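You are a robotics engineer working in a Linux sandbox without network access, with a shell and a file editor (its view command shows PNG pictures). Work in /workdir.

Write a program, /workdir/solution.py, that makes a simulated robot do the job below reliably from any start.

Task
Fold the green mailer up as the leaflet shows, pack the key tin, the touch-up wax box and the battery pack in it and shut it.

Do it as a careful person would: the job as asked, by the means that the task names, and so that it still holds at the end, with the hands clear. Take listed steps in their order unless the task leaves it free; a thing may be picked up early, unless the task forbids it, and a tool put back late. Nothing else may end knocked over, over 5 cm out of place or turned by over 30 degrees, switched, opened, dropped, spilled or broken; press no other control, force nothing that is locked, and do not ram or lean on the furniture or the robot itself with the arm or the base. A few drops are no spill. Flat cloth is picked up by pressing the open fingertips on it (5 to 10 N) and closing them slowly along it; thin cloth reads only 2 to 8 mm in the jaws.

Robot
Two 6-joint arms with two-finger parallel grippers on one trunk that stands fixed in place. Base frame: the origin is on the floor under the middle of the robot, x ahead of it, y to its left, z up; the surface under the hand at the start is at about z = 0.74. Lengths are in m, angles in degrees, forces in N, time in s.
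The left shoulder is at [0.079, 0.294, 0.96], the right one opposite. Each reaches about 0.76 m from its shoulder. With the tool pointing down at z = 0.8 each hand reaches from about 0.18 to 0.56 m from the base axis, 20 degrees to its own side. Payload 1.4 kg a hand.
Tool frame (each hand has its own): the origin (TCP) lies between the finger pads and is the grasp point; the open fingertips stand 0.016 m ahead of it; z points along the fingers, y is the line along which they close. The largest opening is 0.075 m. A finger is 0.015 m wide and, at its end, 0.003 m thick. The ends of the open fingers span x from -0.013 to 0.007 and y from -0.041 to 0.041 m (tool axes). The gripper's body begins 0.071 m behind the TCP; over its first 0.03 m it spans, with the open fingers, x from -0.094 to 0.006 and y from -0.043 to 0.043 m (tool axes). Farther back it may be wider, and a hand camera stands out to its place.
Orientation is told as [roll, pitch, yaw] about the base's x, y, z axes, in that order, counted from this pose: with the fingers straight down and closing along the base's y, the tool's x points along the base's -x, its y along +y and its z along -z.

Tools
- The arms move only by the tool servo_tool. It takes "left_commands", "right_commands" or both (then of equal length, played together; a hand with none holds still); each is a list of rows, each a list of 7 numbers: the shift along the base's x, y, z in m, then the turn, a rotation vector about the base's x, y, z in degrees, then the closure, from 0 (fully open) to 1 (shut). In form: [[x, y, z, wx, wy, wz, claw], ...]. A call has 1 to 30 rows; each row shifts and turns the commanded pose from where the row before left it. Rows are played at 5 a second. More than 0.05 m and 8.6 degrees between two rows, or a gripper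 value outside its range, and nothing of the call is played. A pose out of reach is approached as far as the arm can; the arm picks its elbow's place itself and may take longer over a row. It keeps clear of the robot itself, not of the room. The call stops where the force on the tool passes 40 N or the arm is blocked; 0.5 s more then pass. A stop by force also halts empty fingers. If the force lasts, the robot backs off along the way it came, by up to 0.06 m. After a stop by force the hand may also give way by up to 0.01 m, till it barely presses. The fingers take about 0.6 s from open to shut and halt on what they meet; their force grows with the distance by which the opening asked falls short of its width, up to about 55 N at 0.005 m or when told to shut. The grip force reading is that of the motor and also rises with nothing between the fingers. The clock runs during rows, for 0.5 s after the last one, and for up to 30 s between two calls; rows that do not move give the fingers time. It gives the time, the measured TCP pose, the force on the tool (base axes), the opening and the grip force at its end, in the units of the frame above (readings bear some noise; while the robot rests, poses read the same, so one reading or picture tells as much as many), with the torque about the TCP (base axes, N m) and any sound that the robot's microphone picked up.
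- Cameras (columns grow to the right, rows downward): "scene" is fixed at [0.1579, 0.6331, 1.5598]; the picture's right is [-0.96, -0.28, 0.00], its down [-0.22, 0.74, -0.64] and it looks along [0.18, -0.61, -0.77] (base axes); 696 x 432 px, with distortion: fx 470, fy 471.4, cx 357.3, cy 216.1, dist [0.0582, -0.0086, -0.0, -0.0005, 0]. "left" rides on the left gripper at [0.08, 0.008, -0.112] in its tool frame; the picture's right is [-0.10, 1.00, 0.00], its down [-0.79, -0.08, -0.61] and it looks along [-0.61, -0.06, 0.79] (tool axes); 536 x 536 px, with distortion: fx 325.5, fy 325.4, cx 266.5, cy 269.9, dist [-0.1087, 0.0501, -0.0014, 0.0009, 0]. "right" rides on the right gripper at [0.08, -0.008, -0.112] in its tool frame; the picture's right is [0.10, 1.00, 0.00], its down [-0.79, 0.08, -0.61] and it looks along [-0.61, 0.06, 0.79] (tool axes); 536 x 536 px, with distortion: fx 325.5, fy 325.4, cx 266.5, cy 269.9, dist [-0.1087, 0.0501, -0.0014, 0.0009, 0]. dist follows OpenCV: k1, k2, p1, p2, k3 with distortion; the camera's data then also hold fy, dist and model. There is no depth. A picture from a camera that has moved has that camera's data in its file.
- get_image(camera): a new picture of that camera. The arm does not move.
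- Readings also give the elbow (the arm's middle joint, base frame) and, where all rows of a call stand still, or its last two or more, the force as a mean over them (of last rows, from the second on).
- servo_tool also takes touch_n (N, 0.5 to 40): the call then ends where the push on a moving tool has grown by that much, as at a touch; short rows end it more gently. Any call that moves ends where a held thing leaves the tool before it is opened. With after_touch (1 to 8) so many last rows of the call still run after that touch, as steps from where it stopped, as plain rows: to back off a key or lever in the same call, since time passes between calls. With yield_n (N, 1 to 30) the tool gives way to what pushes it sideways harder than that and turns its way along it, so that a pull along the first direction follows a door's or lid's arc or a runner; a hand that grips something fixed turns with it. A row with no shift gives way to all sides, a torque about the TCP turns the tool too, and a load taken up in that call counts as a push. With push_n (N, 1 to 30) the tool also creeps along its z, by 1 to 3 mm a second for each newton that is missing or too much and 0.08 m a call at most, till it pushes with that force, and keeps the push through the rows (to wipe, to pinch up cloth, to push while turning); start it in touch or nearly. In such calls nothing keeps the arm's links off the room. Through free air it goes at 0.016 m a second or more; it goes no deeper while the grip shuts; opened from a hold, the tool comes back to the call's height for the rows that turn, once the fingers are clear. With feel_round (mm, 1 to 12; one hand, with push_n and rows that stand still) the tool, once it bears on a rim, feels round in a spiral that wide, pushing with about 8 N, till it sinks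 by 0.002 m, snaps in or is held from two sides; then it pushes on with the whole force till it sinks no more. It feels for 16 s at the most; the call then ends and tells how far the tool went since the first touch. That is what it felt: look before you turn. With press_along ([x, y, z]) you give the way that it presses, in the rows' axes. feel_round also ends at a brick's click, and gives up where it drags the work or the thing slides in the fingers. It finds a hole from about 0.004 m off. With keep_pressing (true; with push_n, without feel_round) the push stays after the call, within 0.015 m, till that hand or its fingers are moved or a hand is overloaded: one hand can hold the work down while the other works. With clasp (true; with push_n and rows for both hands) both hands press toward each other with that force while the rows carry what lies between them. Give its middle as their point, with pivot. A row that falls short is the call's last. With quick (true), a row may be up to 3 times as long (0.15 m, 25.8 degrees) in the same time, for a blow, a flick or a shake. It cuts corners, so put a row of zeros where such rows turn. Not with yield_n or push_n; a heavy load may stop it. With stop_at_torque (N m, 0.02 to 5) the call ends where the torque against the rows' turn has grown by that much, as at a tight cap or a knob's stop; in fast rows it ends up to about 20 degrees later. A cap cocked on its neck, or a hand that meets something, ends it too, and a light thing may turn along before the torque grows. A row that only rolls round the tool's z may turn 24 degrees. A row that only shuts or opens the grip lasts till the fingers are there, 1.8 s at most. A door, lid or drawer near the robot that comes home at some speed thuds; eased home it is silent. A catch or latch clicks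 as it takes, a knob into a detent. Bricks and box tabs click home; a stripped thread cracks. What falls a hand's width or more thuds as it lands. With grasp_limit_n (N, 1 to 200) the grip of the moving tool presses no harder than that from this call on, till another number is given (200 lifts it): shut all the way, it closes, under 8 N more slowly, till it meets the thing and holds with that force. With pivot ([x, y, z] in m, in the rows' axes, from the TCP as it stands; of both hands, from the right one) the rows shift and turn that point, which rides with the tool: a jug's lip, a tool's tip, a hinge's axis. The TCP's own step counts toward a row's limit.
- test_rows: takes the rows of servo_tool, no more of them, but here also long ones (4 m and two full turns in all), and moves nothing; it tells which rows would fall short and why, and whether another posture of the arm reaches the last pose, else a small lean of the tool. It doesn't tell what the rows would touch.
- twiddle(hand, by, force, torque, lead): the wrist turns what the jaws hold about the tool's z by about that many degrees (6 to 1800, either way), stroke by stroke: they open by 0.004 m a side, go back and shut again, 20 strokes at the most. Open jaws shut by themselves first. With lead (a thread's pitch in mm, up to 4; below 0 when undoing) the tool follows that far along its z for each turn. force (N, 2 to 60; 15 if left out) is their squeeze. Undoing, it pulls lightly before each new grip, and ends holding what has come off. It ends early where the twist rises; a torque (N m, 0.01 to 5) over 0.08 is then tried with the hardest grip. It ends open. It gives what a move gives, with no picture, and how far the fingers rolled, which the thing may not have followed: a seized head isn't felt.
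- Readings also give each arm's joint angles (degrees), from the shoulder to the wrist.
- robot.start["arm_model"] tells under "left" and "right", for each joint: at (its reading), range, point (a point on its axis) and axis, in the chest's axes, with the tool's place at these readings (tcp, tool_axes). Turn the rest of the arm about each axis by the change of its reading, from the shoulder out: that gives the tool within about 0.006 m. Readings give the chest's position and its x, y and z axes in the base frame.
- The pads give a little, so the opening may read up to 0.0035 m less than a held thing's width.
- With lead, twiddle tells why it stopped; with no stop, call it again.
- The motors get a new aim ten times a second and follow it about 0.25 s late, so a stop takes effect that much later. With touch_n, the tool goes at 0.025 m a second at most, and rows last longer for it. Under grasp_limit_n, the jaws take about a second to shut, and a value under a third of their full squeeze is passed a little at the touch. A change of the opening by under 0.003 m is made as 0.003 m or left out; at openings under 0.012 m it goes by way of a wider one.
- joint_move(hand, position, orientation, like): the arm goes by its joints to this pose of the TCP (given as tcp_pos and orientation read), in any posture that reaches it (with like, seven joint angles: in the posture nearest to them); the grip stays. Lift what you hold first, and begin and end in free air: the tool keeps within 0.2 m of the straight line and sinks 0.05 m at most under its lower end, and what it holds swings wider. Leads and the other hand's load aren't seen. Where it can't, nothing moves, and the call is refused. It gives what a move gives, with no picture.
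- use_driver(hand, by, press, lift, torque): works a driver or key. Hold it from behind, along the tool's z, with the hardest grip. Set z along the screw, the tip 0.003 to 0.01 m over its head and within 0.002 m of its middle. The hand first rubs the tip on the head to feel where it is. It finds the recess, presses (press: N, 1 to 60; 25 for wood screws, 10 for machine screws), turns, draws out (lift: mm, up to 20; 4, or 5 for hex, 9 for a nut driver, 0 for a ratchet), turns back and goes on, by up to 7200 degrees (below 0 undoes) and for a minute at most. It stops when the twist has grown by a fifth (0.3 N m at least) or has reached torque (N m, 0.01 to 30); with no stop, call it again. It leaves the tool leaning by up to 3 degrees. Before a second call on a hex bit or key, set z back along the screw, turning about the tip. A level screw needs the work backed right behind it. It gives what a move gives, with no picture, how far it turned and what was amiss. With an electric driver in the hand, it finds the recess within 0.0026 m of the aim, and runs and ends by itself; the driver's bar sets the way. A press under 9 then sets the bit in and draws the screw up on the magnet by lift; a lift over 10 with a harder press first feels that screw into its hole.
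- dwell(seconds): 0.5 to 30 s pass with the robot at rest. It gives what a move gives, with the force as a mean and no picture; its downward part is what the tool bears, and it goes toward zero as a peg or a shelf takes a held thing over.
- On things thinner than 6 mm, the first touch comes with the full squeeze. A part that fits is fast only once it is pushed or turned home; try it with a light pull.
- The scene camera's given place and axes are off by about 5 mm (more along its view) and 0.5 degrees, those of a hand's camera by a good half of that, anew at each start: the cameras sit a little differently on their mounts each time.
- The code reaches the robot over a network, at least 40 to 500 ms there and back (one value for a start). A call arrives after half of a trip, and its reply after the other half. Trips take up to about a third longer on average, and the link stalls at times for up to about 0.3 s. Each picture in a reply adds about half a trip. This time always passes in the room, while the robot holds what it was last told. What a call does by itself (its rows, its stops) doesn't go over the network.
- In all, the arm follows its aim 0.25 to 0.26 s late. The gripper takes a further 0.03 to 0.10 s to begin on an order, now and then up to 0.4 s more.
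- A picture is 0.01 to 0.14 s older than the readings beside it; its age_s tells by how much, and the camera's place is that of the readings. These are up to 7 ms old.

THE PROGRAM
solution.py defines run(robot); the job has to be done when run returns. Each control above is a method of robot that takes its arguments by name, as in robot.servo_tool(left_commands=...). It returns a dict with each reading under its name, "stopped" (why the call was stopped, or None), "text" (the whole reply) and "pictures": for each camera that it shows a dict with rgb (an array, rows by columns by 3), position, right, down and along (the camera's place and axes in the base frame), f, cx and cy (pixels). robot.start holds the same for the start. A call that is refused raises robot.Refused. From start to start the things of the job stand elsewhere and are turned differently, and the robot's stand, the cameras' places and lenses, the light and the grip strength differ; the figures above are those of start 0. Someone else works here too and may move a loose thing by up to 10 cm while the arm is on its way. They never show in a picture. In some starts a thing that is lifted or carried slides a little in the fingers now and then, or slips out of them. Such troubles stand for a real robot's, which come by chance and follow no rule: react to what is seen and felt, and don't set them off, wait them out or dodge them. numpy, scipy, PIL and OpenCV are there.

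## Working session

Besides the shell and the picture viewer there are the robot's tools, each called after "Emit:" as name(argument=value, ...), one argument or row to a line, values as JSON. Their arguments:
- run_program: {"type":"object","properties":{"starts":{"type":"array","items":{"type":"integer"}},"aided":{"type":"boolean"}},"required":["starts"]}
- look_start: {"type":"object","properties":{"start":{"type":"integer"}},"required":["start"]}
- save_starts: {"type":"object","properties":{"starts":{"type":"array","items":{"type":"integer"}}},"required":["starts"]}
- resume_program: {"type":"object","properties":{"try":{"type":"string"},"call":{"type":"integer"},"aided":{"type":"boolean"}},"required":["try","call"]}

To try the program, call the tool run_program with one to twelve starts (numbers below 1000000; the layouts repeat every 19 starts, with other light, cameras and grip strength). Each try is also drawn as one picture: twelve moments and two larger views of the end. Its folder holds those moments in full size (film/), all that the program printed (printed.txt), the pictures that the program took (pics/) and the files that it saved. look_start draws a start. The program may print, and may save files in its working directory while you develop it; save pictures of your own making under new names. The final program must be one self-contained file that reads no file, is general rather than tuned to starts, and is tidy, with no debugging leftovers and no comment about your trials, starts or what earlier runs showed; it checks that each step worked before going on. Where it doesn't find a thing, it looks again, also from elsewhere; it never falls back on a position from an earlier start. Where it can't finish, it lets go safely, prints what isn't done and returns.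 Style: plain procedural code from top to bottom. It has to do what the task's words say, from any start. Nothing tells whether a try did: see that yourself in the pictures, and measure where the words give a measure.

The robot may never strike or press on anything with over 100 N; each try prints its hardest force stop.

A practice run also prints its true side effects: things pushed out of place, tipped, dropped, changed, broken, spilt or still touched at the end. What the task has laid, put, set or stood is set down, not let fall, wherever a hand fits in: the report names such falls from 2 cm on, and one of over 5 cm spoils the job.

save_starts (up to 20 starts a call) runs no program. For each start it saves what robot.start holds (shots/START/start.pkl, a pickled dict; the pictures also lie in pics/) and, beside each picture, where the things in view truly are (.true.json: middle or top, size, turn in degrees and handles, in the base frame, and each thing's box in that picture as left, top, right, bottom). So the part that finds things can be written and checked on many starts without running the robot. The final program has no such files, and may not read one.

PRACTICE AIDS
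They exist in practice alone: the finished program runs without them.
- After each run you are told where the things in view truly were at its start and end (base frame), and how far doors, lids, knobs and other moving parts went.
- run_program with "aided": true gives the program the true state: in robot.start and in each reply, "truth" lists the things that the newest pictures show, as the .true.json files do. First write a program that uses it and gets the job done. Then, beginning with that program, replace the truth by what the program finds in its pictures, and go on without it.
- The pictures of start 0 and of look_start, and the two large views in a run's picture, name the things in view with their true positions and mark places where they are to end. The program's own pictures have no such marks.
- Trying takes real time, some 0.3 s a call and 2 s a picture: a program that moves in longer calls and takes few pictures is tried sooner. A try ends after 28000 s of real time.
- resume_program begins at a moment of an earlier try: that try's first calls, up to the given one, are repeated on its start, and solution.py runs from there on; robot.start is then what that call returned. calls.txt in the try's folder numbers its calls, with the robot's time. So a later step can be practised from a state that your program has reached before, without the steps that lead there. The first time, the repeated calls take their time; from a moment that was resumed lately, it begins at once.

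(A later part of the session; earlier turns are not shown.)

```bash
cd /workdir/src; cat c_vision.py d_motion.py
```

```text
# ---------------------------------------------------------------- seeing the mailer

def read_pose(reply, h):
    R = Rotation.from_euler("xyz", reply[h + "_orientation"], degrees=True).as_matrix() @ DOWN
    return np.array(reply[h + "_tcp_pos"]) * 1000, R


def make_shot(reply, name):
    """A picture with its camera's data, its green parts and the arms' readings."""
    data = reply["pictures"][name]
    rgb = cv2.GaussianBlur(data["rgb"].astype(np.float32), (0, 0), 0.8)
    excess = rgb[..., 1] - rgb[..., 0]
    green = np.clip((excess / (rgb[..., 1] + rgb[..., 0] + 8) - 0.02) / 0.09, 0, 1) * (rgb[..., 1] > 0.97 * rgb[..., 2])
    shot = SimpleNamespace(
        name=name, rgb=rgb, excess=excess, green=green.astype(np.float32), lens=data,
        place=np.array(data["position"]) * 1000, axes=np.array([data["right"], data["down"], data["along"]]).T,
        q={h: arm_angles(h, *read_pose(S.reply, h))[0] for h in HANDS},
        gap={h: S.reply[h + "_finger_gap"] * 1000 for h in HANDS})
    if name in HANDS:
        keep = sag_kept(name, shot.q[name])
        i = SAG[name]
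        S.x[i] *= keep
        S.cov[i, :] *= keep
        S.cov[:, i] *= keep
        S.cov[i, i] += (1 - keep ** 2) * SAG_SPREAD ** 2 + 0.08 ** 2
        S.seen_at[name] = shot.q[name]
    shot.clear = clear_view(shot)
    return shot


def take(name):
    return make_shot(S.robot.get_image(camera=name), name)


def sag_kept(h, q):
    return np.exp(-np.linalg.norm((q - S.seen_at[h]) * [1, 1, 1, 1, 1, 0.5]) / 70)


def joint_error(h, q, x=None):
    x = S.x if x is None else x
    return x[OFFSET[h]] + x[SAG[h]] * sag_kept(h, q)


def twists(points, axes):
    return np.hstack([np.cross(points, axes), axes]) * RAD


def camera_of(shot, x):
    """The camera's true place and axes, and how each unknown moves it (as a twist)."""
    place, axes, moves = shot.place, shot.axes, np.zeros((len(x), 6))
    if shot.name in HANDS:
        h, q = shot.name, shot.q[shot.name]
        p0, R0 = arm_pose(h, q)
        p1, R1, points, joint_axes = arm_chain(h, q + joint_error(h, q, x))
        place, axes = p1 + R1 @ R0.T @ (place - p0), R1 @ R0.T @ axes
        moves[OFFSET[h]] = twists(points, joint_axes)
        moves[SAG[h]] = moves[OFFSET[h]] * sag_kept(h, q)
    i = MOUNT[shot.name]
    place = place + axes @ x[i[3:]]
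    moves[i[:3]], moves[i[3:], :3] = twists(place, axes.T), axes.T
    return place, axes @ turn(x[i[:3]]), moves


def project(shot, camera, points):
    local = (points - camera[0]) @ camera[1]
    u, v = (local[..., k] / np.maximum(local[..., 2], 1) for k in (0, 1))
    k1, k2, p1, p2, k3 = shot.lens["dist"]
    r2 = np.minimum(u * u + v * v, 2.0)
    scale = 1 + r2 * (k1 + r2 * (k2 + r2 * k3))
    return np.stack([shot.lens["f"] * (u * scale + 2 * p1 * u * v + p2 * (r2 + 2 * u * u)) + shot.lens["cx"],
                     shot.lens["fy"] * (v * scale + 2 * p2 * u * v + p1 * (r2 + 2 * v * v)) + shot.lens["cy"]], -1)


def sample(image, pixels):
    pixels = np.clip(pixels, -9, 9999).astype(np.float32)
    flat = pixels.reshape(len(pixels), -1, 2)
    return cv2.remap(image, flat[..., 0], flat[..., 1], cv2.INTER_LINEAR).reshape(pixels.shape[:-1] + image.shape[2:])


def clear_view(shot):
    """1 where neither arm covers the picture."""
    camera = camera_of(shot, S.x)
    mask = np.ones(shot.green.shape, np.uint8)
    for h in HANDS:
        parts = arm_parts(h, shot.q[h] + joint_error(h, shot.q[h]), shot.gap[h])
        for part in parts[:4] if h == shot.name else parts:
            part = part[(part - camera[0]) @ camera[1][:, 2] > 25]
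            if len(part) > 2:
                cv2.fillConvexPoly(mask, cv2.convexHull(np.clip(project(shot, camera, part), -3e3, 3e3).astype(np.int32)), 0)
    return cv2.erode(mask, np.ones((11, 11), np.uint8), borderValue=0).astype(np.float32)


def visible_edges(shot, x, panels):
    """The outline marks of these panels at which the camera should see the green end: pixel, outward direction,
    panel, and how each unknown shifts them along that direction."""
    camera = camera_of(shot, x)
    frames = list(panel_frames(x).values())
    origins, axes = np.array([f[0] for f in frames]), np.array([f[1] for f in frames])
    folded = np.r_[True, x[3:19] > 40]
    use = np.flatnonzero(panels[MARK_PANEL] & folded[MARK_HINGE])
    panel, R, cut = MARK_PANEL[use], axes[MARK_PANEL[use]], MARK_HINGE[use] == 0
    points = origins[panel] + np.einsum("nij,nj->ni", R[:, :, :2], MARK_AT[use])
    out = np.einsum("nij,nj->ni", R[:, :, :2], MARK_OUT[use])
    rays = camera[0] - points
    distance = np.linalg.norm(rays, axis=1)
    facing = (rays * R[:, :, 2]).sum(1) / distance
    points = points + HALF_CARD * np.sign(facing)[:, None] * R[:, :, 2]
    pixels = project(shot, camera, points)
    good = (np.abs(facing) > 0.15) & (-rays @ camera[1][:, 2] > 40) & (cut | (facing < 0))
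    if good.any():
        good &= sample(shot.clear, pixels) > 0.9
    tan_edge = cut & ((rays * out).sum(1) * CARD * shot.lens["f"] / distance ** 2 > 1.3)
    beyond = points + out * (2.5 / np.maximum(np.abs(facing), 0.4))[:, None]
    for i, outline in enumerate(OUTLINES):
        b = (camera[0] - origins[i]) @ axes[i]
        for behind, a in enumerate(((points - origins[i]) @ axes[i], (beyond - origins[i]) @ axes[i])):
            share = a[:, 2] / (a[:, 2] - b[2] + 1e-9)
            hit = (share < 1) & (panel != i) & inside((a + (b - a) * share[:, None])[:, :2], outline, -1.5)
            good &= ~(hit & ~tan_edge) if behind else ~(hit & (share > 0))
    points, pixels, out, panel, normal = points[good], pixels[good], out[good], panel[good], R[good, :, 2]
    slopes = np.stack([project(shot, camera, points + 0.1 * e) - pixels for e in np.eye(3)], -1) * 10
    across = np.einsum("nij,nj->ni", slopes, np.cross(normal, out))[:, ::-1] * [1, -1]
    across *= (np.sign(np.einsum("ni,nij,nj->n", across, slopes, out)) / (np.linalg.norm(across, axis=1) + 1e-9))[:, None]
    g = np.einsum("ni,nij->nj", across, slopes)
    lines = np.hstack([g, np.cross(points, g)])
    J = -lines @ camera[2].T
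    J[:, :2] = g[:, :2]
    J[:, 2] = lines @ twists(origins[:1], axes[:1, :, 2])[0]
    for i, name in enumerate(NAMES[1:], 1):
        _, point, axis, _ = PANELS[name]
        hinge = twists(origins[i] + axes[i] @ vec(*point, 0), axes[i] @ vec(*axis, 0))
        J[:, ANGLE[name]] = lines @ hinge * CARRIES[i, panel]
    return pixels, across, panel, J


def edge_profile(shot, pixels, across, reach):
    """How much the picture looks like green ending, at each whole pixel from -reach to reach across the edges."""
    path = pixels[:, None] + across[:, None] * np.arange(-reach - 3, reach + 4)[:, None]
    green, excess, clear = sample(shot.green, path), sample(shot.excess, path), sample(shot.clear, path)
    drop = np.minimum(green[:, :-6], green[:, 1:-5]) - np.minimum(green[:, 4:-2], green[:, 5:-1])
    return np.maximum(drop, 0) * clear[:, 3:-3], excess[:, 2:-4] - excess[:, 4:-2]


def read_edges(shots, x, panels, reach):
    """The profiles of the edges in all the pictures, with their panels and how each unknown shifts them."""
    parts = []
    for shot in shots:
        pixels, across, panel, J = visible_edges(shot, x, panels)
        if len(J):
            parts.append((*edge_profile(shot, pixels, across, reach), panel, J))
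    empty = np.zeros((0, 2 * reach + 1))
    return [np.concatenate(part) for part in zip((empty, empty, np.zeros(0, int), np.zeros((0, len(x)))), *parts)]


def search_edges(shots, panels, reach=70):
    """The best start for a fit among all estimates that the present uncertainty allows."""
    profile, _, _, J = read_edges(shots, S.x, panels, reach)
    if len(J) < 8:
        return S.x
    values, vectors = np.linalg.eigh(S.cov)
    root = vectors * np.sqrt(np.maximum(values, 0))
    _, sizes, ways = np.linalg.svd(J @ root, full_matrices=False)
    root = root @ ways[:max(1, (sizes > 0.15 * np.sqrt(len(J))).sum())].T
    shifts = J @ root
    width = np.median(np.linalg.norm(shifts, axis=1))
    tries, rng = np.zeros((1, root.shape[1])), np.random.default_rng(0)
    for spread in (1.2, 0.6, 0.35, 0.2, 0.12, 0.07, 0.04):
        blur = max(1.0, 0.35 * spread * width)
        score = np.minimum(ndimage.gaussian_filter1d(profile, blur, axis=1) * max(1, 0.6 * blur), 1)
        score[:, [0, -1]] = 0
        tries = np.vstack([tries, tries[rng.integers(len(tries), size=1500)] + rng.normal(0, spread, (1500, root.shape[1]))])
        at = np.clip(np.rint(tries @ shifts.T).astype(int) + reach, 0, 2 * reach)
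        total = score[np.arange(len(J)), at].sum(1) - 0.8 * (tries ** 2).sum(1)
        tries = tries[np.argsort(-total)[:25]]
    return S.x + root @ tries[0]


def fit_edges(shots, panels, x):
    """Fits the estimate to the edges of these panels, beginning at x. Gives it with its covariance, how many marks
    of each panel were found and were to be seen, and its merit."""
    prior, fit = np.linalg.inv(S.cov + 1e-9 * np.eye(len(x))), None
    for reach in (9, 6, 4, 3):
        profile, slope, panel, J = read_edges(shots, x, panels, reach)
        if len(J) < 8:
            return SimpleNamespace(x=S.x.copy(), cov=S.cov, found=np.zeros(len(NAMES)), shown=np.zeros(len(NAMES)), merit=0)
        rows, steps = np.arange(len(J)), np.arange(-reach, reach + 1)
        k = np.clip((slope * (profile > 0.45) * np.exp(-0.7 * (steps / reach) ** 2)).argmax(1), 1, 2 * reach - 1)
        before, peak, after = slope[rows, k - 1], slope[rows, k], slope[rows, k + 1]
        found = (profile[rows, k] > 0.45) & (peak >= np.maximum(before, after)) & (peak > 2)
        miss = steps[k] + (after - before) / (2 * np.maximum(2 * peak - before - after, 1e-3)) * found
        step = np.zeros(len(x))
        for _ in range(4):
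            weight = found / (1 + ((miss - J @ step) / (0.35 * reach)) ** 2) / 1.6 ** 2
            information = prior + J.T @ (J * weight[:, None])
            step = np.linalg.solve(information, J.T @ (weight * miss) - prior @ (x - S.x))
        x = x + step
        x[3:19] = np.minimum(x[3:19], 122)
    found &= np.abs(miss - J @ step) < 2
    return SimpleNamespace(x=x, cov=np.linalg.inv(information), found=np.bincount(panel, found, len(NAMES)),
                           shown=np.bincount(panel, None, len(NAMES)),
                           merit=(found - 0.25).sum() - 0.6 * (x - S.x) @ prior @ (x - S.x))


def scan_hinge(shots, x, name, panels):
    """Sets a hinge in x to the angle at which the pictures show most of the edges that it carries."""
    i, carried = ANGLE[name], panels & CARRIES[NAMES.index(name)]
    spread, scores = np.sqrt(S.cov[i, i]), []
    values = np.arange(max(S.x[i] - 3 * spread, -35), min(S.x[i] + 3 * spread, 125), 2.0)
    for x[i] in values:
        scores.append((read_edges(shots, x, carried, 2)[0].max(1) - 0.35).sum() - 1.2 * ((x[i] - S.x[i]) / spread) ** 2)
    x[i] = values[np.argmax(scores)] if scores else S.x[i]


def fit_all(shots):
    """Fits of the whole mailer: one made at once, and one hinge by hinge from the parts that are known best."""
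    whole = np.ones(len(NAMES), bool)
    unsure = [i for i in range(1, len(NAMES)) if S.cov[2 + i, 2 + i] > 3 ** 2]
    starts = [search_edges(shots, whole)]
    if unsure:
        sure = ~CARRIES[unsure].any(0)
        starts.append(fit_edges(shots, sure, search_edges(shots, sure)).x)
        for k, i in enumerate(unsure):
            scan_hinge(shots, starts[1], NAMES[i], ~CARRIES[unsure[k + 1:]].any(0))
    return [fit_edges(shots, whole, x) for x in starts]


def track(shots, enough):
    """Brings the estimate up to date with pictures, also where the mailer has moved more than it should have.
    Tells whether a great enough share of the edges was found; the estimate stays as it was otherwise."""
    cov, fits = S.cov, []
    for shift, yaw, doubt in ((0, 0, 0), (10, 3, 5), (35, 8, 14)):
        S.cov = cov.copy()
        may_have_moved(shift, yaw)
        fits += [(fit.merit * (1 - doubt / 60) - doubt, fit) for fit in fit_all(shots)]
        best = max(fits, key=lambda entry: entry[0])[1]
        if best.found.sum() > (0.6 if shift else 0.72) * (best.shown.sum() + 9):
            break
    S.found, S.shown = best.found, best.shown
    seen = (S.found.sum() + 10) / (S.shown.sum() + 20) > enough
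    S.x, S.cov = (best.x, best.cov) if seen else (S.x, cov)
    return seen


def look(name):
    return track([take(name)], 0.33)


def confirm(h):
    """Looks with a hand that is about to touch the mailer."""
    before = S.x[PLACE].copy()
    if not look(h) or np.linalg.norm(S.x[:2] - before[:2]) > 35:
        raise Trouble("the mailer is not where it was")


def correct(J, miss, spread):
    gain = S.cov @ J.T @ np.linalg.inv(J @ S.cov @ J.T + np.eye(len(miss)) * spread ** 2)
    S.x, S.cov = S.x + gain @ miss, S.cov - gain @ J @ S.cov


# ---------------------------------------------------------------- moving

STIFFNESS = vec(5200, 5200, 4000, 330, 300, 170)


def begin(robot):
    S.robot, S.reply = robot, robot.start
    S.aim = {h: read_pose(robot.start, h) for h in HANDS}
    S.gap = {h: OPENING for h in HANDS}
    S.clicks, S.carried = 0, None
    begin_estimate()


def pad(sign, gap):
    """The end of one finger's pad, in the tool's frame."""
    return vec(0, sign * gap / 2, 16)


def at(point, R, tip=TIP):
    """The TCP pose that puts a point of the tool at a point of the mailer's frame."""
    origin, axes = mailer_frame()
    return origin + axes @ (np.asarray(point, float) - R @ tip), axes @ R


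def pushing(h, point, R, force, tip=TIP):
    """The pose to ask of the soft joints, so that the tool stands at the point and pushes with this force."""
    p, R = at(point, R, tip)
    q, spare = arm_angles(h, p, R)
    if spare < -3:
        raise Trouble("a place is out of the %s hand's reach" % h)
    _, _, points, axes = arm_chain(h, q)
    return arm_pose(h, q + np.cross(axes, p + R @ tip - points) @ mailer_frame()[1] @ force / STIFFNESS)


def reached(h, p, R):
    """Where the tool truly is when it reads this pose."""
    q = arm_angles(h, p, R)[0]
    return arm_pose(h, q + joint_error(h, q))


def true_pose(h):
    return reached(h, *read_pose(S.reply, h))


def tip_place(h, tip=TIP):
    """Where a point of the tool is, in the mailer's frame."""
    p, R = true_pose(h)
    return in_mailer_frame(p + R @ tip)


def aim_for(h, pose):
    q = arm_angles(h, *pose)[0]
    q, spare = arm_angles(h, *arm_pose(h, q - joint_error(h, q)))
    if spare < 0.5 or arm_angles(h, *pose)[1] < -3:
        raise Trouble("a place is out of the %s hand's reach" % h)
    return arm_pose(h, q)


def ease(h, pose, gap=OPENING):
    """How far a pose is from the end of the arm's range, and from the plate on the robot's chest."""
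    q, spare = arm_angles(h, *pose)
    points = np.vstack(arm_parts(h, q, gap)[:5])
    plate = np.hypot(np.maximum(points[:, 0] - 165, 0), np.maximum(np.abs(points[:, 2] - 822) - 23, 0)).min()
    return min(spare, plate - 22)


def leaned(h, pose, tip=TIP):
    """The pose with the tool leaning about its tip, as far as the arm needs to reach there with ease."""
    p, R = pose
    point = p + R @ tip
    axis = unit(np.cross(point - [60, 300 * SIDE[h], 0], [0, 0, 1]))
    for lean in range(0, 70, 3):
        tilted = turn(axis * lean) @ R
        if arm_angles(h, point - tilted @ tip, tilted)[1] > 9:
            return point - tilted @ tip, tilted
    return pose


def line(h, poses, step=30.0):
    """Rows along straight lines through the poses. A pose may carry the jaws' gap as a third item."""
    rows = [(*S.aim[h], S.gap[h])]
    for pose in poses:
        rows += steps(rows[-1], (*aim_for(h, pose[:2]), pose[2] if len(pose) > 2 else rows[-1][2]), step)
    return rows[1:]


def arc(h, poses, gap=None):
    """Rows along which all joints turn evenly from pose to pose. The jaws shut at once, but open late."""
    angles, path = [arm_angles(h, *pose)[0] for pose in [S.aim[h]] + [aim_for(h, pose) for pose in poses]], []
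    for q0, q1 in zip(angles, angles[1:]):
        fine = [arm_pose(h, q0 + (q1 - q0) * k / 8) for k in range(9)]
        count = int(8 * max(max(np.linalg.norm(a[0] - b[0]) / 40, np.linalg.norm(turn_of(a[1] @ b[1].T)) / 8)
                            for a, b in zip(fine, fine[1:]))) + 1
        path += [arm_pose(h, q0 + (q1 - q0) * k / count) for k in range(1, count + 1)]
    gap = S.gap[h] if gap is None else gap
    return [(*pose, gap if 2 * k >= len(path) else min(gap, S.gap[h])) for k, pose in enumerate(path, 1)]


def clearances(h, rows):
    """About how far the hand and the arm are from the standing parts of the mailer, at each of these true poses."""
    frames = list(panel_frames(S.x).values())
    card = np.vstack([card_points(S.x, 16)] + [t + MARK_AT[MARK_PANEL == i][::2] @ R[:, :2].T for i, (t, R) in enumerate(frames)])
    card, room = card[card[:, 2] > TABLE + 12], []
    for p, R, gap in rows:
        hulls = [ConvexHull(part).equations for part in arm_parts(h, arm_angles(h, p, R)[0], gap)[:7]]
        room.append(min((card @ faces[:, :3].T + faces[:, 3]).max(1).min(initial=99) for faces in hulls))
    return np.array(room)


def free_way(h, pose, gap=None):
    """Rows through free air to the pose, by a detour where the direct way would come too near the mailer."""
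    ways = []
    for detour in ([], [rest_pose(h)], [far_pose(h)]):
        rows = arc(h, detour + [pose], gap)
        room = clearances(h, [(*reached(h, p, R), width) for p, R, width in rows])
        nearness = (np.maximum(22 - room, 0) ** 2).sum() / 20
        ways.append((len(rows) + nearness, rows))
        if nearness < 2:
            break
    return min(ways, key=lambda way: way[0])[1]


def steps(start, end, step=45.0, swivel=8.0):
    """Rows along the straight line between two poses with their gaps."""
    (p0, R0, gap0), (p1, R1, gap1) = start, end
    w = turn_of(R1 @ R0.T)
    count = int(max(np.linalg.norm(p1 - p0) / step, np.linalg.norm(w) / swivel)) + 1
    return [(p0 + (p1 - p0) * k, turn(w * k) @ R0, gap0 + (gap1 - gap0) * k) for k in np.arange(1, count + 1) / count]


def play(paths, **options):
    """Plays rows for one hand or both. Tells whether all of them were played. Card that slips between the
    jaws stops a call like a lost thing; unless a thing is carried, the rows then go on."""
    while any(paths.values()):
        count, commands = min(30, max(len(rows) for rows in paths.values())), {}
        for h, rows in paths.items():
            commands[h + "_commands"] = []
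            for p1, R1, gap in (rows + [rows[-1]] * count)[:count]:
                p0, R0 = S.aim[h]
                row = [*(p1 - p0) / 1000, *turn_of(R1 @ R0.T), np.clip(1 - gap / OPENING, 0, 1)]
                commands[h + "_commands"].append([float(value) for value in row])
                S.aim[h], S.gap[h] = (p1, R1), gap
        S.reply = S.robot.servo_tool(**commands, **options)
        stop = S.reply["stopped"] or ""
        S.clicks += str(S.reply.get("heard")).count("click")
        if stop or any("out of reach" in key for key in S.reply):
            for h in HANDS if "force" in stop else paths:
                S.aim[h] = read_pose(S.reply, h)
            if "left the tool" not in stop or S.carried:
                return False
            row = re.search(r"row (\d+)", stop)
            done = int(row.group(1)) - 1 if row else count - 1
            paths = {h: rows[min(done, len(rows) - 1):] for h, rows in paths.items()}
            paths = {h: steps((*S.aim[h], rows[0][2]), rows[0]) + rows[1:] for h, rows in paths.items()}
        elif all(len(rows) <= count for rows in paths.values()):
            break
        else:
            paths = {h: rows[min(count, len(rows) - 1):] for h, rows in paths.items()}
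    return True


def move(paths, **options):
    if not play(paths, **options):
        raise Trouble("a hand was stopped on its way")


def glide(h, poses, step=30.0):
    move({h: line(h, poses, step)})


def push(h, poses, step):
    """Like glide, where a stop by force is no harm. Tells whether the hand got to the end."""
    return play({h: line(h, poses, step)})


def travel(poses, gap=None, **options):
    """Moves through free air. A hand that ends far from its aim has had its aim reset by a stop, and goes on."""
    done = play({h: free_way(h, pose, gap) for h, pose in poses.items()}, **options)
    if not done or any(np.linalg.norm(read_pose(S.reply, h)[0] - S.aim[h][0]) > 9 for h in poses):
        S.aim.update({h: read_pose(S.reply, h) for h in poses})
        move({h: free_way(h, pose, gap) for h, pose in poses.items()})


def swing(h, pose, gap=None):
    travel({h: pose}, gap, grasp_limit_n=200)


def set_gap(h, gap, **options):
    play({h: [(*S.aim[h], gap)]}, **options)


def sided(h, R):
    """A pose of the left hand, as it is for the left hand or mirrored for the right one."""
    mirror = np.diag([1.0, SIDE[h], 1.0])
    return mirror @ R @ mirror


def far_pose(h):
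    """A pose in which the arm leaves the scene camera a free view."""
    return (vec(225, 530, 990), rz(25) @ DOWN) if h == "left" else (vec(290, -420, 960), rz(10) @ DOWN)


def rest_pose(h, back=0.0):
    """A pose above the mailer from which the hand's camera sees all of it; drawn back, it also stands lower."""
    place = vec(np.clip(S.x[0] - 45, 300, 400) - 0.7 * back, np.clip(S.x[1], -100, 100) + 125 * SIDE[h], 990 - back)
    return place, sided(h, rz(-30) @ ry(-15 - back / 5) @ DOWN)
```

```bash
cd /workdir/src; cat e_find.py g_pack.py
```

```text
# ---------------------------------------------------------------- finding the mailer, the hands and the things

def placed(points, places):
    """The points of a body that lies on the table, for each of these places (x, y and yaw)."""
    c, s = np.cos(places[:, 2:] * RAD), np.sin(places[:, 2:] * RAD)
    x, y, z = np.moveaxis(points, -1, 0)
    return np.stack([places[:, :1] + c * x - s * y, places[:, 1:2] + s * x + c * y, TABLE + z + 0 * c], -1)


def shown_at(shots, images, points):
    """Sums over the pictures of the values at the points, and of how well the points are in view."""
    total = cover = 0
    for shot, image in zip(shots, images):
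        camera = camera_of(shot, S.x)
        rays, pixels = points - camera[0], project(shot, camera, points)
        clear = sample(shot.clear, pixels) * (rays @ camera[1][:, 2] > 0.6 * np.linalg.norm(rays, axis=-1))
        total, cover = total + sample(image, pixels) * clear, cover + clear
    return total, cover


def best_place(score, middle, spread, count):
    """Searches ever more narrowly for the place with the highest score."""
    rng = np.random.default_rng(0)
    tries = middle + rng.uniform(-1, 1, (count, 3)) * spread
    for step in (12, 7, 4, 2, 1, 0):
        scores = score(tries)
        best = tries[np.argsort(-scores)[:12]]
        tries = np.vstack([best, best[rng.integers(12, size=250)] + rng.normal(0, step, (250, 3))])
    return best[0], scores.max()


def match_mailer(shots, middle, spread):
    """The place at which the panels whose angles are known cover the most green, and how well they do."""
    unsure = [i for i in range(1, len(NAMES)) if S.cov[2 + i, 2 + i] > 20 ** 2]
    points = in_mailer_frame(card_points(S.x, 27, ~CARRIES[unsure].any(0)))

    def score(places):
        total, cover = shown_at(shots, [2 * shot.green - 1 for shot in shots], placed(points, places))
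        return (total / np.maximum(cover, 1)).mean(1)

    return best_place(score, middle, spread, 8000)


def side_view(h, x, y):
    return leaned(h, (vec(x, y * SIDE[h], 950), sided(h, rz(-25) @ ry(-10) @ DOWN)))


def wide_views():
    """Ever more pictures of the table: the scene with the arms out of the way, then from the hands."""
    travel({h: far_pose(h) for h in HANDS}, OPENING)
    S.views = shots = [take("scene")]
    yield shots
    for x, y in ((430, 260), (560, 220), (330, 120)):
        travel({h: side_view(h, x, y) for h in HANDS})
        shots += [take(h) for h in HANDS]
        yield shots


def find_mailer(middle, spread):
    for shots in wide_views():
        S.x[PLACE], share = match_mailer(shots, middle, spread)
        may_have_moved(12, 4)
        if share > 0.6 and track(shots[:1] + shots[1:][-2:], 0.45):
            return
    raise Trouble("the mailer was not found")


def look_from_above(twice=False):
    """Looks with both hands; twice, from two places, shows a wall that the first look sees edge-on."""
    shots = []
    for back in (85, 0) if twice else (0,):
        travel({h: rest_pose(h, back) for h in HANDS}, OPENING)
        shots += [take(h) for h in HANDS]
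    return track(shots, 0.45)


def survey(*unsure):
    """Looks at the mailer with both hands, and searches for it if it isn't where it should be.
    The hinges that are named may stand at any angle."""
    may_have_moved(3, 1)
    may_have_bent(2, *NAMES[1:])
    may_have_bent(40, *unsure)
    if not look_from_above(bool(unsure)):
        find_mailer(S.x[PLACE].copy(), vec(150, 150, 50))
        may_have_bent(40, *unsure)
        look_from_above(True)


def find_fingertips(shot):
    """Corrects the camera's place on its mount from where the open fingertips show against the green card."""
    h = shot.name
    p, R = arm_pose(h, shot.q[h] + joint_error(h, shot.q[h]))
    camera, rows, misses = camera_of(shot, S.x), [], []
    for s in (1, -1):
        tip = p + R @ [6, s * (shot.gap[h] / 2 + 2), 16]
        pixel = project(shot, camera, tip)
        along = unit(pixel - project(shot, camera, tip - R @ [0, 5 * s * 0.3, 5]))
        a, b = np.meshgrid(np.arange(-26, 18, 0.25), np.arange(-22, 22, 0.25), indexing="ij")
        window = pixel + a[..., None] * along + b[..., None] * vec(along[1], -along[0])
        excess = sample(shot.excess, window)
        card = np.median(excess[-20:])
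        labels = ndimage.label(excess < (card + np.percentile(excess[:40], 10)) / 2)[0]
        finger = labels == np.argmax(np.bincount(labels[0], minlength=2)[1:]) + 1
        if np.median(sample(shot.green, window)[-20:]) < 0.8 or not finger.any() or a[finger].max() > 16:
            return False
        seen = window[finger & (a > a[finger].max() - 2)].mean(0)
        slopes = np.stack([project(shot, camera, tip + 0.1 * e) - pixel for e in np.eye(3)], -1) * 10
        J = np.zeros((2, len(S.x)))
        J[:, MOUNT[h]] = -np.hstack([slopes, np.cross(tip, slopes)]) @ camera[2][MOUNT[h]].T
        rows.append(J)
        misses.append(seen - pixel)
    correct(np.vstack(rows), np.concatenate(misses), 0.7)
    return True


def learn_arm(h):
    """Looks at the flat blank from several postures, which shows the errors of the arm's readings."""
    s = SIDE[h]
    middle = vec(np.clip(S.x[0], 300, 390), S.x[1], TABLE)
    for shift, R in (((20, 80, 170), rz(-30) @ ry(-5)), ((0, 80, 120), rz(-80) @ ry(-5)),
                     ((30, 60, 130), rz(-50) @ ry(5) @ rx(-20)), ((10, 60, 100), rz(-50) @ ry(-20) @ rx(15)),
                     ((40, 30, 100), rz(10))):
        swing(h, leaned(h, (middle + vec(*shift) * [1, s, 1], sided(h, R @ DOWN))), OPENING)
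        look(h)
    for x in (0, 15, 30):
        swing(h, leaned(h, (vec(np.clip(S.x[0], 285, 420) + x, S.x[1], TABLE + 60), sided(h, rz(-20) @ ry(-8) @ DOWN))))
        shot = take(h)
        found = find_fingertips(shot)
        track([shot], 0.33)
        if found:
            break
    swing(h, far_pose(h))


def find_table(shots):
    """Finds the table's near, right and left edges: its top is light, and the floor round it is dark."""
    xs, ys = np.arange(100, 620, 8.0), np.arange(-520, 520, 8.0)
    points = block(xs, ys, (TABLE,))
    x, y, _ = in_mailer_frame(points).T
    total = cover = 0
    for shot in shots:
        (light, seen), (green, _) = (shown_at([shot], [image], points) for image in (shot.rgb[..., 0], shot.green))
        bare = (x > 0) & (np.abs(y) < 300) & (seen > 0.9) & (green < 0.1)
        if bare.sum() > 100:
            top = np.clip(6 * (light / np.percentile(light[bare], 70) - 0.5), -1, 1)
            total, cover = total + np.where(green > 0.5, 1, top) * (seen > 0.9), cover + (seen > 0.9)
    votes = (total / np.maximum(cover, 1) - 0.3).reshape(len(xs), len(ys))
    sums = votes[::-1].cumsum(0)[::-1].cumsum(1)
    near, right, left = np.unravel_index((sums[:, None] - sums[..., None]).argmax(), (len(xs), len(ys), len(ys)))
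    S.table = SimpleNamespace(near=xs[near] - 4, right=ys[right] + 4, left=ys[left] + 4)


def table_margin(points):
    x, y = points[..., 0], points[..., 1]
    return np.minimum(x - S.table.near, np.minimum(y - S.table.right, S.table.left - y))


def thing_colours(shot):
    """How much more red, and how much more yellow, each pixel is than the table."""
    logs = np.log(shot.rgb + 14)
    tints = np.stack([logs[..., 0] - logs[..., 1], logs[..., 1] - logs[..., 2]], -1)
    table = (shot.clear > 0) & (shot.green < 0.2) & (shot.rgb[..., 1] > 50) & (shot.rgb[..., 1] < 235)
    a, b = np.moveaxis(tints - (np.median(tints[table], axis=0) if table.any() else 0), -1, 0)
    maps = {"red": np.clip((a - b - 0.06) / 0.11, 0, 1) * (a > -0.12),
            "yellow": np.clip((b - np.abs(a) - 0.06) / 0.14, 0, 1) * (1 - shot.green)}
    return {colour: ndimage.grey_closing(image.astype(np.float32), 7 if shot.name in HANDS else 3) for colour, image in maps.items()}


def match_outline(shots, images, size, near):
    """The place near this one at which a block of this size covers the colour best, and how well it does.
    Its sides count for much, since glare can hide the colour of its top."""
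    half, share = vec(*size[:2]) / 2, np.linspace(-0.85, 0.85, 6)
    out = np.repeat([[1, 0], [-1, 0], [0, 1], [0, -1]], len(share), 0)
    edge = out + np.abs(out[:, ::-1]) * np.tile(share, 4)[:, None]
    rim, length = edge * half, np.abs(out[:, ::-1]) @ half

    def score(places):
        sums = np.zeros((3, 2, len(places)))
        for shot, image in zip(shots, images):
            eye = camera_of(shot, S.x)[0] - placed(np.c_[rim, 0 * length], places)
            yaw = np.arctan2(out[:, 1], out[:, 0]) + places[:, 2:] * RAD
            facing = (np.cos(yaw) * eye[..., 0] + np.sin(yaw) * eye[..., 1]) / np.linalg.norm(eye, axis=-1)
            side, top = np.clip(4 * facing - 0.5, 0, 1) * length / 20, size[2] + 0 * facing
            for part, ring, height, weight in (
                    (0, rim, top / 4, side), (0, rim, top * 0.7, side), (1, rim / 2, top, 1), (1, rim - 2.5 * out, top, 1),
                    (2, rim + 3 * out, top * (facing < 0), 1), (2, rim + 9 * out, top * (facing < 0), 1)):
                points = placed(np.dstack([np.broadcast_to(ring, (*yaw.shape, 2)), height]), places)
                sums[part] += (np.array(shown_at([shot], [image], points)) * weight).sum(2)
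        sides, top, around = sums[:, 0] / np.maximum(sums[:, 1], [[6], [36], [24]])
        sides = np.where(sums[0, 1] < 6, np.maximum(sides, top), sides)
        return 0.45 * sides + 0.55 * top - 1.5 * around

    return best_place(score, vec(*near, 0), vec(16, 16, 90), 700)


def spot_thing(shots, thing, middle, reach, enough):
    """Looks round the middle for the thing's colour, and takes the patch that has its outline rather than that
    of another thing. Tells whether there is one."""
    images = [thing_colours(shot)[thing.colour] for shot in shots]
    xs, ys = (np.arange(m - reach, m + reach + 1, 5.0) for m in middle[:2])
    grid = np.stack([*np.meshgrid(xs, ys, indexing="ij"), np.full((len(xs), len(ys)), TABLE + 10)], -1)
    total, cover = shown_at(shots, images, grid)
    colour = total / np.maximum(cover, 1)
    patches = ndimage.gaussian_filter(colour, 2.5) - ndimage.gaussian_filter(colour, 7)
    patches *= (patches == ndimage.maximum_filter(patches, 7)) & (np.abs(grid[..., 0] - 480) < 320) & (np.abs(grid[..., 1]) < 480)
    best = enough
    for i in np.argsort(-patches.ravel())[:min(4, (patches > 0.08).sum())]:
        fits = [(*match_outline(shots, images, size, grid.reshape(-1, 3)[i, :2]), size, other)
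                for other in S.things if other.colour == thing.colour for size in other.ways_to_lie]
        place, score, size, which = max(fits, key=lambda fit: fit[1] - 0.004 * fit[2][2])
        note(thing, fits)
        if which is thing and score > best:
            best, thing.place, thing.size = score, place, size
    return best > enough


def find_things(things):
    for shots in wide_views():
        things = [thing for thing in things if not spot_thing(shots, thing, vec(450, 0), 480, 0.62)]
        if not things:
            return
    raise Trouble("the %s was not found" % things[0].name)


# ---------------------------------------------------------------- moving and packing the things

GRIP_HEIGHT = 6.5
PACKING_LEANS = (27, 18, 35)
ALL_LEANS = PACKING_LEANS + (8, 45, -4, -16, -26)


def list_things():
    """Each thing with its size, its colour, and its place across the box with the hand's roll there."""
    return [SimpleNamespace(name=name, size=size, ways_to_lie=[size], colour=colour, slot=slot, roll=roll, place=None)
            for name, size, colour, slot, roll in (("key tin", (70, 42, 16), "red", 48, 8),
                                                   ("touch-up wax box", (85, 32, 16), "red", -52, -8),
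                                                   ("battery pack", (52, 30, 18), "yellow", -4, 0))]


def footprint(size, places):
    return placed(block(*(np.linspace(-0.5, 0.5, 4) * length for length in size[:2]), (0,)), np.atleast_2d(places))


def grip_pose(place, size, lean):
    R = rz(place[2]) @ ry(-lean) @ DOWN
    return vec(*place[:2], TABLE + max(GRIP_HEIGHT, size[2] - 14)) - R @ TIP, R


def room_for(h, place, size, lean):
    p, R = grip_pose(place, size, lean)
    return min(ease(h, (p, R)), ease(h, (p + 80 * UP, R)), clearances(h, [(p, R, OPENING)])[0] - 8)


def best_grip(h, place, size, leans):
    """The room that the best grip on a thing leaves the hand, with that grip's way round and lean."""
    grips = [(room_for(h, place + [0, 0, half_turn], size, lean), half_turn, lean) for half_turn in (0, 180) for lean in leans]
    return max(grips, key=lambda grip: min(grip[0], 9) + grip[0] / 50 - abs(grip[2] - 27) / 10)


def hand_for(thing):
    return "left" if thing.place[1] > np.clip(S.x[1], -20, 20) else "right"


def look_closely(h, thing):
    """Corrects a thing's place from the hand over it. Tells how far it lay from where it was taken to be."""
    before = thing.place
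    if not spot_thing([take(h)], thing, before, 130, 0.45):
        raise Trouble("the %s is not where it was" % thing.name)
    thing.place[2] = before[2] + (thing.place[2] - before[2] + 90) % 180 - 90
    return np.linalg.norm(thing.place - before)


def pull_closer(h, thing):
    """Draws a thing that can't be gripped where it lies toward an easier place, under the shut fingers."""
    way = vec(S.x[0] + 120, S.x[1] + 260 * SIDE[h], 0) - vec(*thing.place[:2], 0)
    way = unit(way + [-1, 0, 0]) * 65
    R = rz(np.arctan2(thing.place[1] - 300 * SIDE[h], thing.place[0] - 60) / RAD) @ ry(-10) @ DOWN
    top = lambda: vec(*thing.place[:2], TABLE + thing.size[2] + 1)
    R = leaned(h, (top() - R @ TIP, R))[1]
    swing(h, (top() - R @ [0, 0, 120], R), OPENING)
    look_closely(h, thing)
    origin, axes = mailer_frame()
    glide(h, [(top() + 15 * UP - R @ [0, 0, 35], R, 0)] + [
        pushing(h, in_mailer_frame(top() + k * way), axes.T @ R, (pull * unit(way) - force * UP) @ axes)
        for k, pull, force in ((0, 0, 0), (0, 0, 5), (0, 0, 10), (0.1, 3, 10), (1, 3, 10))], 10)
    say(h)
    back_out(h)
    thing.place = thing.place + 0.8 * way
    set_gap(h, OPENING)
    look_closely(h, thing)


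def pick(h, thing, leans):
    """Takes a thing across its width and lifts it clear of the others. Gives the hand's lean."""
    for _ in range(6):
        room, half_turn, lean = best_grip(h, thing.place, thing.size, leans)
        if room < 3:
            pull_closer(h, thing)
            continue
        thing.place[2] += half_turn
        p, R = grip_pose(thing.place, thing.size, lean)
        swing(h, (p + 80 * UP, R), OPENING)
        if look_closely(h, thing) < 12:
            break
    else:
        raise Trouble("the %s can't be gripped where it lies" % thing.name)
    p, R = grip_pose(thing.place, thing.size, lean)
    glide(h, [(p + 30 * UP, R, min(thing.size[1] + 30, OPENING)), (p, R)], 15)
    set_gap(h, 0, grasp_limit_n=25)
    say(h)
    S.carried = thing
    carry(h, line(h, [(p + 40 * UP, R)], 15))
    return lean


def carry(h, rows):
    """Moves with a thing in the jaws, and checks that it is still there."""
    thing, done = S.carried, play({h: rows})
    if abs(S.reply[h + "_finger_gap"] * 1000 + 1 - thing.size[1]) > 5:
        length, width, height = thing.ways_to_lie[0]
        thing.ways_to_lie[1:] = (length, height, width), (width, height, length)
        S.carried = None
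        raise Trouble("the %s is not held" % thing.name)
    if not done:
        raise Trouble("the hand was stopped with the %s" % thing.name)


def release(h):
    set_gap(h, S.carried.size[1] + 8)
    S.carried = None


def in_the_way(size, places, route, margin=0):
    """Which places of a thing the blank touches on its route, or the hands at their work on it."""
    points = footprint(vec(*size) + 2 * margin, places)
    hit = np.zeros(points.shape[:2], bool)
    for start, end in zip(route, route[1:]):
        for place in np.linspace(start, end, 8):
            x, y, _ = np.moveaxis((points - [*place[:2], 0]) @ rz(place[2]), -1, 0)
            lid = end is not route[-1] or np.array_equal(place, start)
            hit |= (np.abs(y) < np.interp(x, (-137, -136, -76, -75, 75, 76, 235, 236, 305, 306),
                                          (-1, 164, 164, 244, 244, 164, 156, 100, 100, -1))) & (lid | (x < 165))
    for place, width in zip(route[1:], (38, 48)):
        x, y, _ = np.moveaxis(points - [*place[:2], 0], -1, 0)
        hit |= (np.abs(x - 12) < width) & (np.abs(y) < 305)
    return hit.any(1)


def free_place(h, thing, lean, route):
    """The nearest place on the table at which a thing is out of the way and easy to take again."""
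    places = block(np.arange(260, 591 - thing.size[0] / 2, 8.0), route[-1][1] + SIDE[h] * np.arange(180, 400, 8.0), (0,))
    margin = table_margin(footprint(thing.size, places)).min(1)
    cost = np.linalg.norm(places[:, :2] - thing.place[:2], axis=1) + 6 * np.maximum(35 - margin, 0)
    cost += 2000 * in_the_way(thing.size, places, route, 6)
    for other in S.things:
        if other is not thing:
            apart = np.abs(footprint(other.size, other.place)[0, :, None, :2] - places[:, :2]) - vec(*thing.size[:2]) / 2
            cost += 40 * np.maximum(-(apart - [14, 30]).max(2).min(0), 0)
    for i in np.argsort(cost):
        if margin[i] > 12 and min(room_for(h, places[i], thing.size, a) for a in (lean, 27)) > 6:
            return places[i]
    raise Trouble("there is no room for the %s" % thing.name)


def set_aside(thing, route):
    h = hand_for(thing)
    lean = pick(h, thing, ALL_LEANS)
    place = free_place(h, thing, lean, route)
    p, R = grip_pose(place, thing.size, lean)
    carry(h, arc(h, [(p + 40 * UP, R)]))
    carry(h, line(h, [(p + z * UP, R) for z in (25, 12, 6, 2, -2)]))
    release(h)
    thing.place = place
    glide(h, [(p + 25 * UP, R), (p + 80 * UP, R, OPENING)], 20)
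    look_closely(h, thing)


def is_packed(thing):
    x, y, _ = in_mailer_frame(vec(*thing.place[:2], TABLE))
    return abs(x) < 50 and abs(y) < 80


def pack(thing):
    h = hand_for(thing)
    swing(OTHER[h], far_pose(OTHER[h]))
    if best_grip(h, thing.place, thing.size, PACKING_LEANS)[0] < 5:
        set_aside(thing, [S.x[PLACE]])
    lean = pick(h, thing, PACKING_LEANS)
    R = rx(thing.roll) @ ry(-max(lean, 26)) @ DOWN
    point = vec(2, thing.slot, CARD + max(GRIP_HEIGHT, thing.size[2] - 14) + thing.size[1] / 2 * abs(np.sin(thing.roll * RAD)))
    p, axes = true_pose(h)
    out = max(265 - abs(in_mailer_frame(p)[1]), 0)
    carry(h, line(h, [(p + mailer_frame()[1] @ spot(h, 0, out, 0), axes)]))
    carry(h, arc(h, [at(spot(h, -15, 250, 55), R)]))
    carry(h, line(h, [at(spot(h, -20, 170, 98), R), at(vec(-20, thing.slot, 98), R)]))
    look(h)
    carry(h, line(h, [at(point + vec(-8, 0, 62), R), at(point + 12 * UP, R)], 20))
    carry(h, line(h, [at(point - 2 * UP, R)], 5))
    say(h)
    release(h)
    slide(h, [point + 25 * UP, vec(-20, thing.slot * 0.8, 95)], R, step=25)
    origin, axes = mailer_frame()
    thing.place = vec(*(origin + axes @ point)[:2], S.x[2])
    set_gap(h, OPENING)
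    spot_thing([take(h)], thing, thing.place, 60, 0.45)
    slide(h, [spot(h, -25, 200, 115)], R)
```

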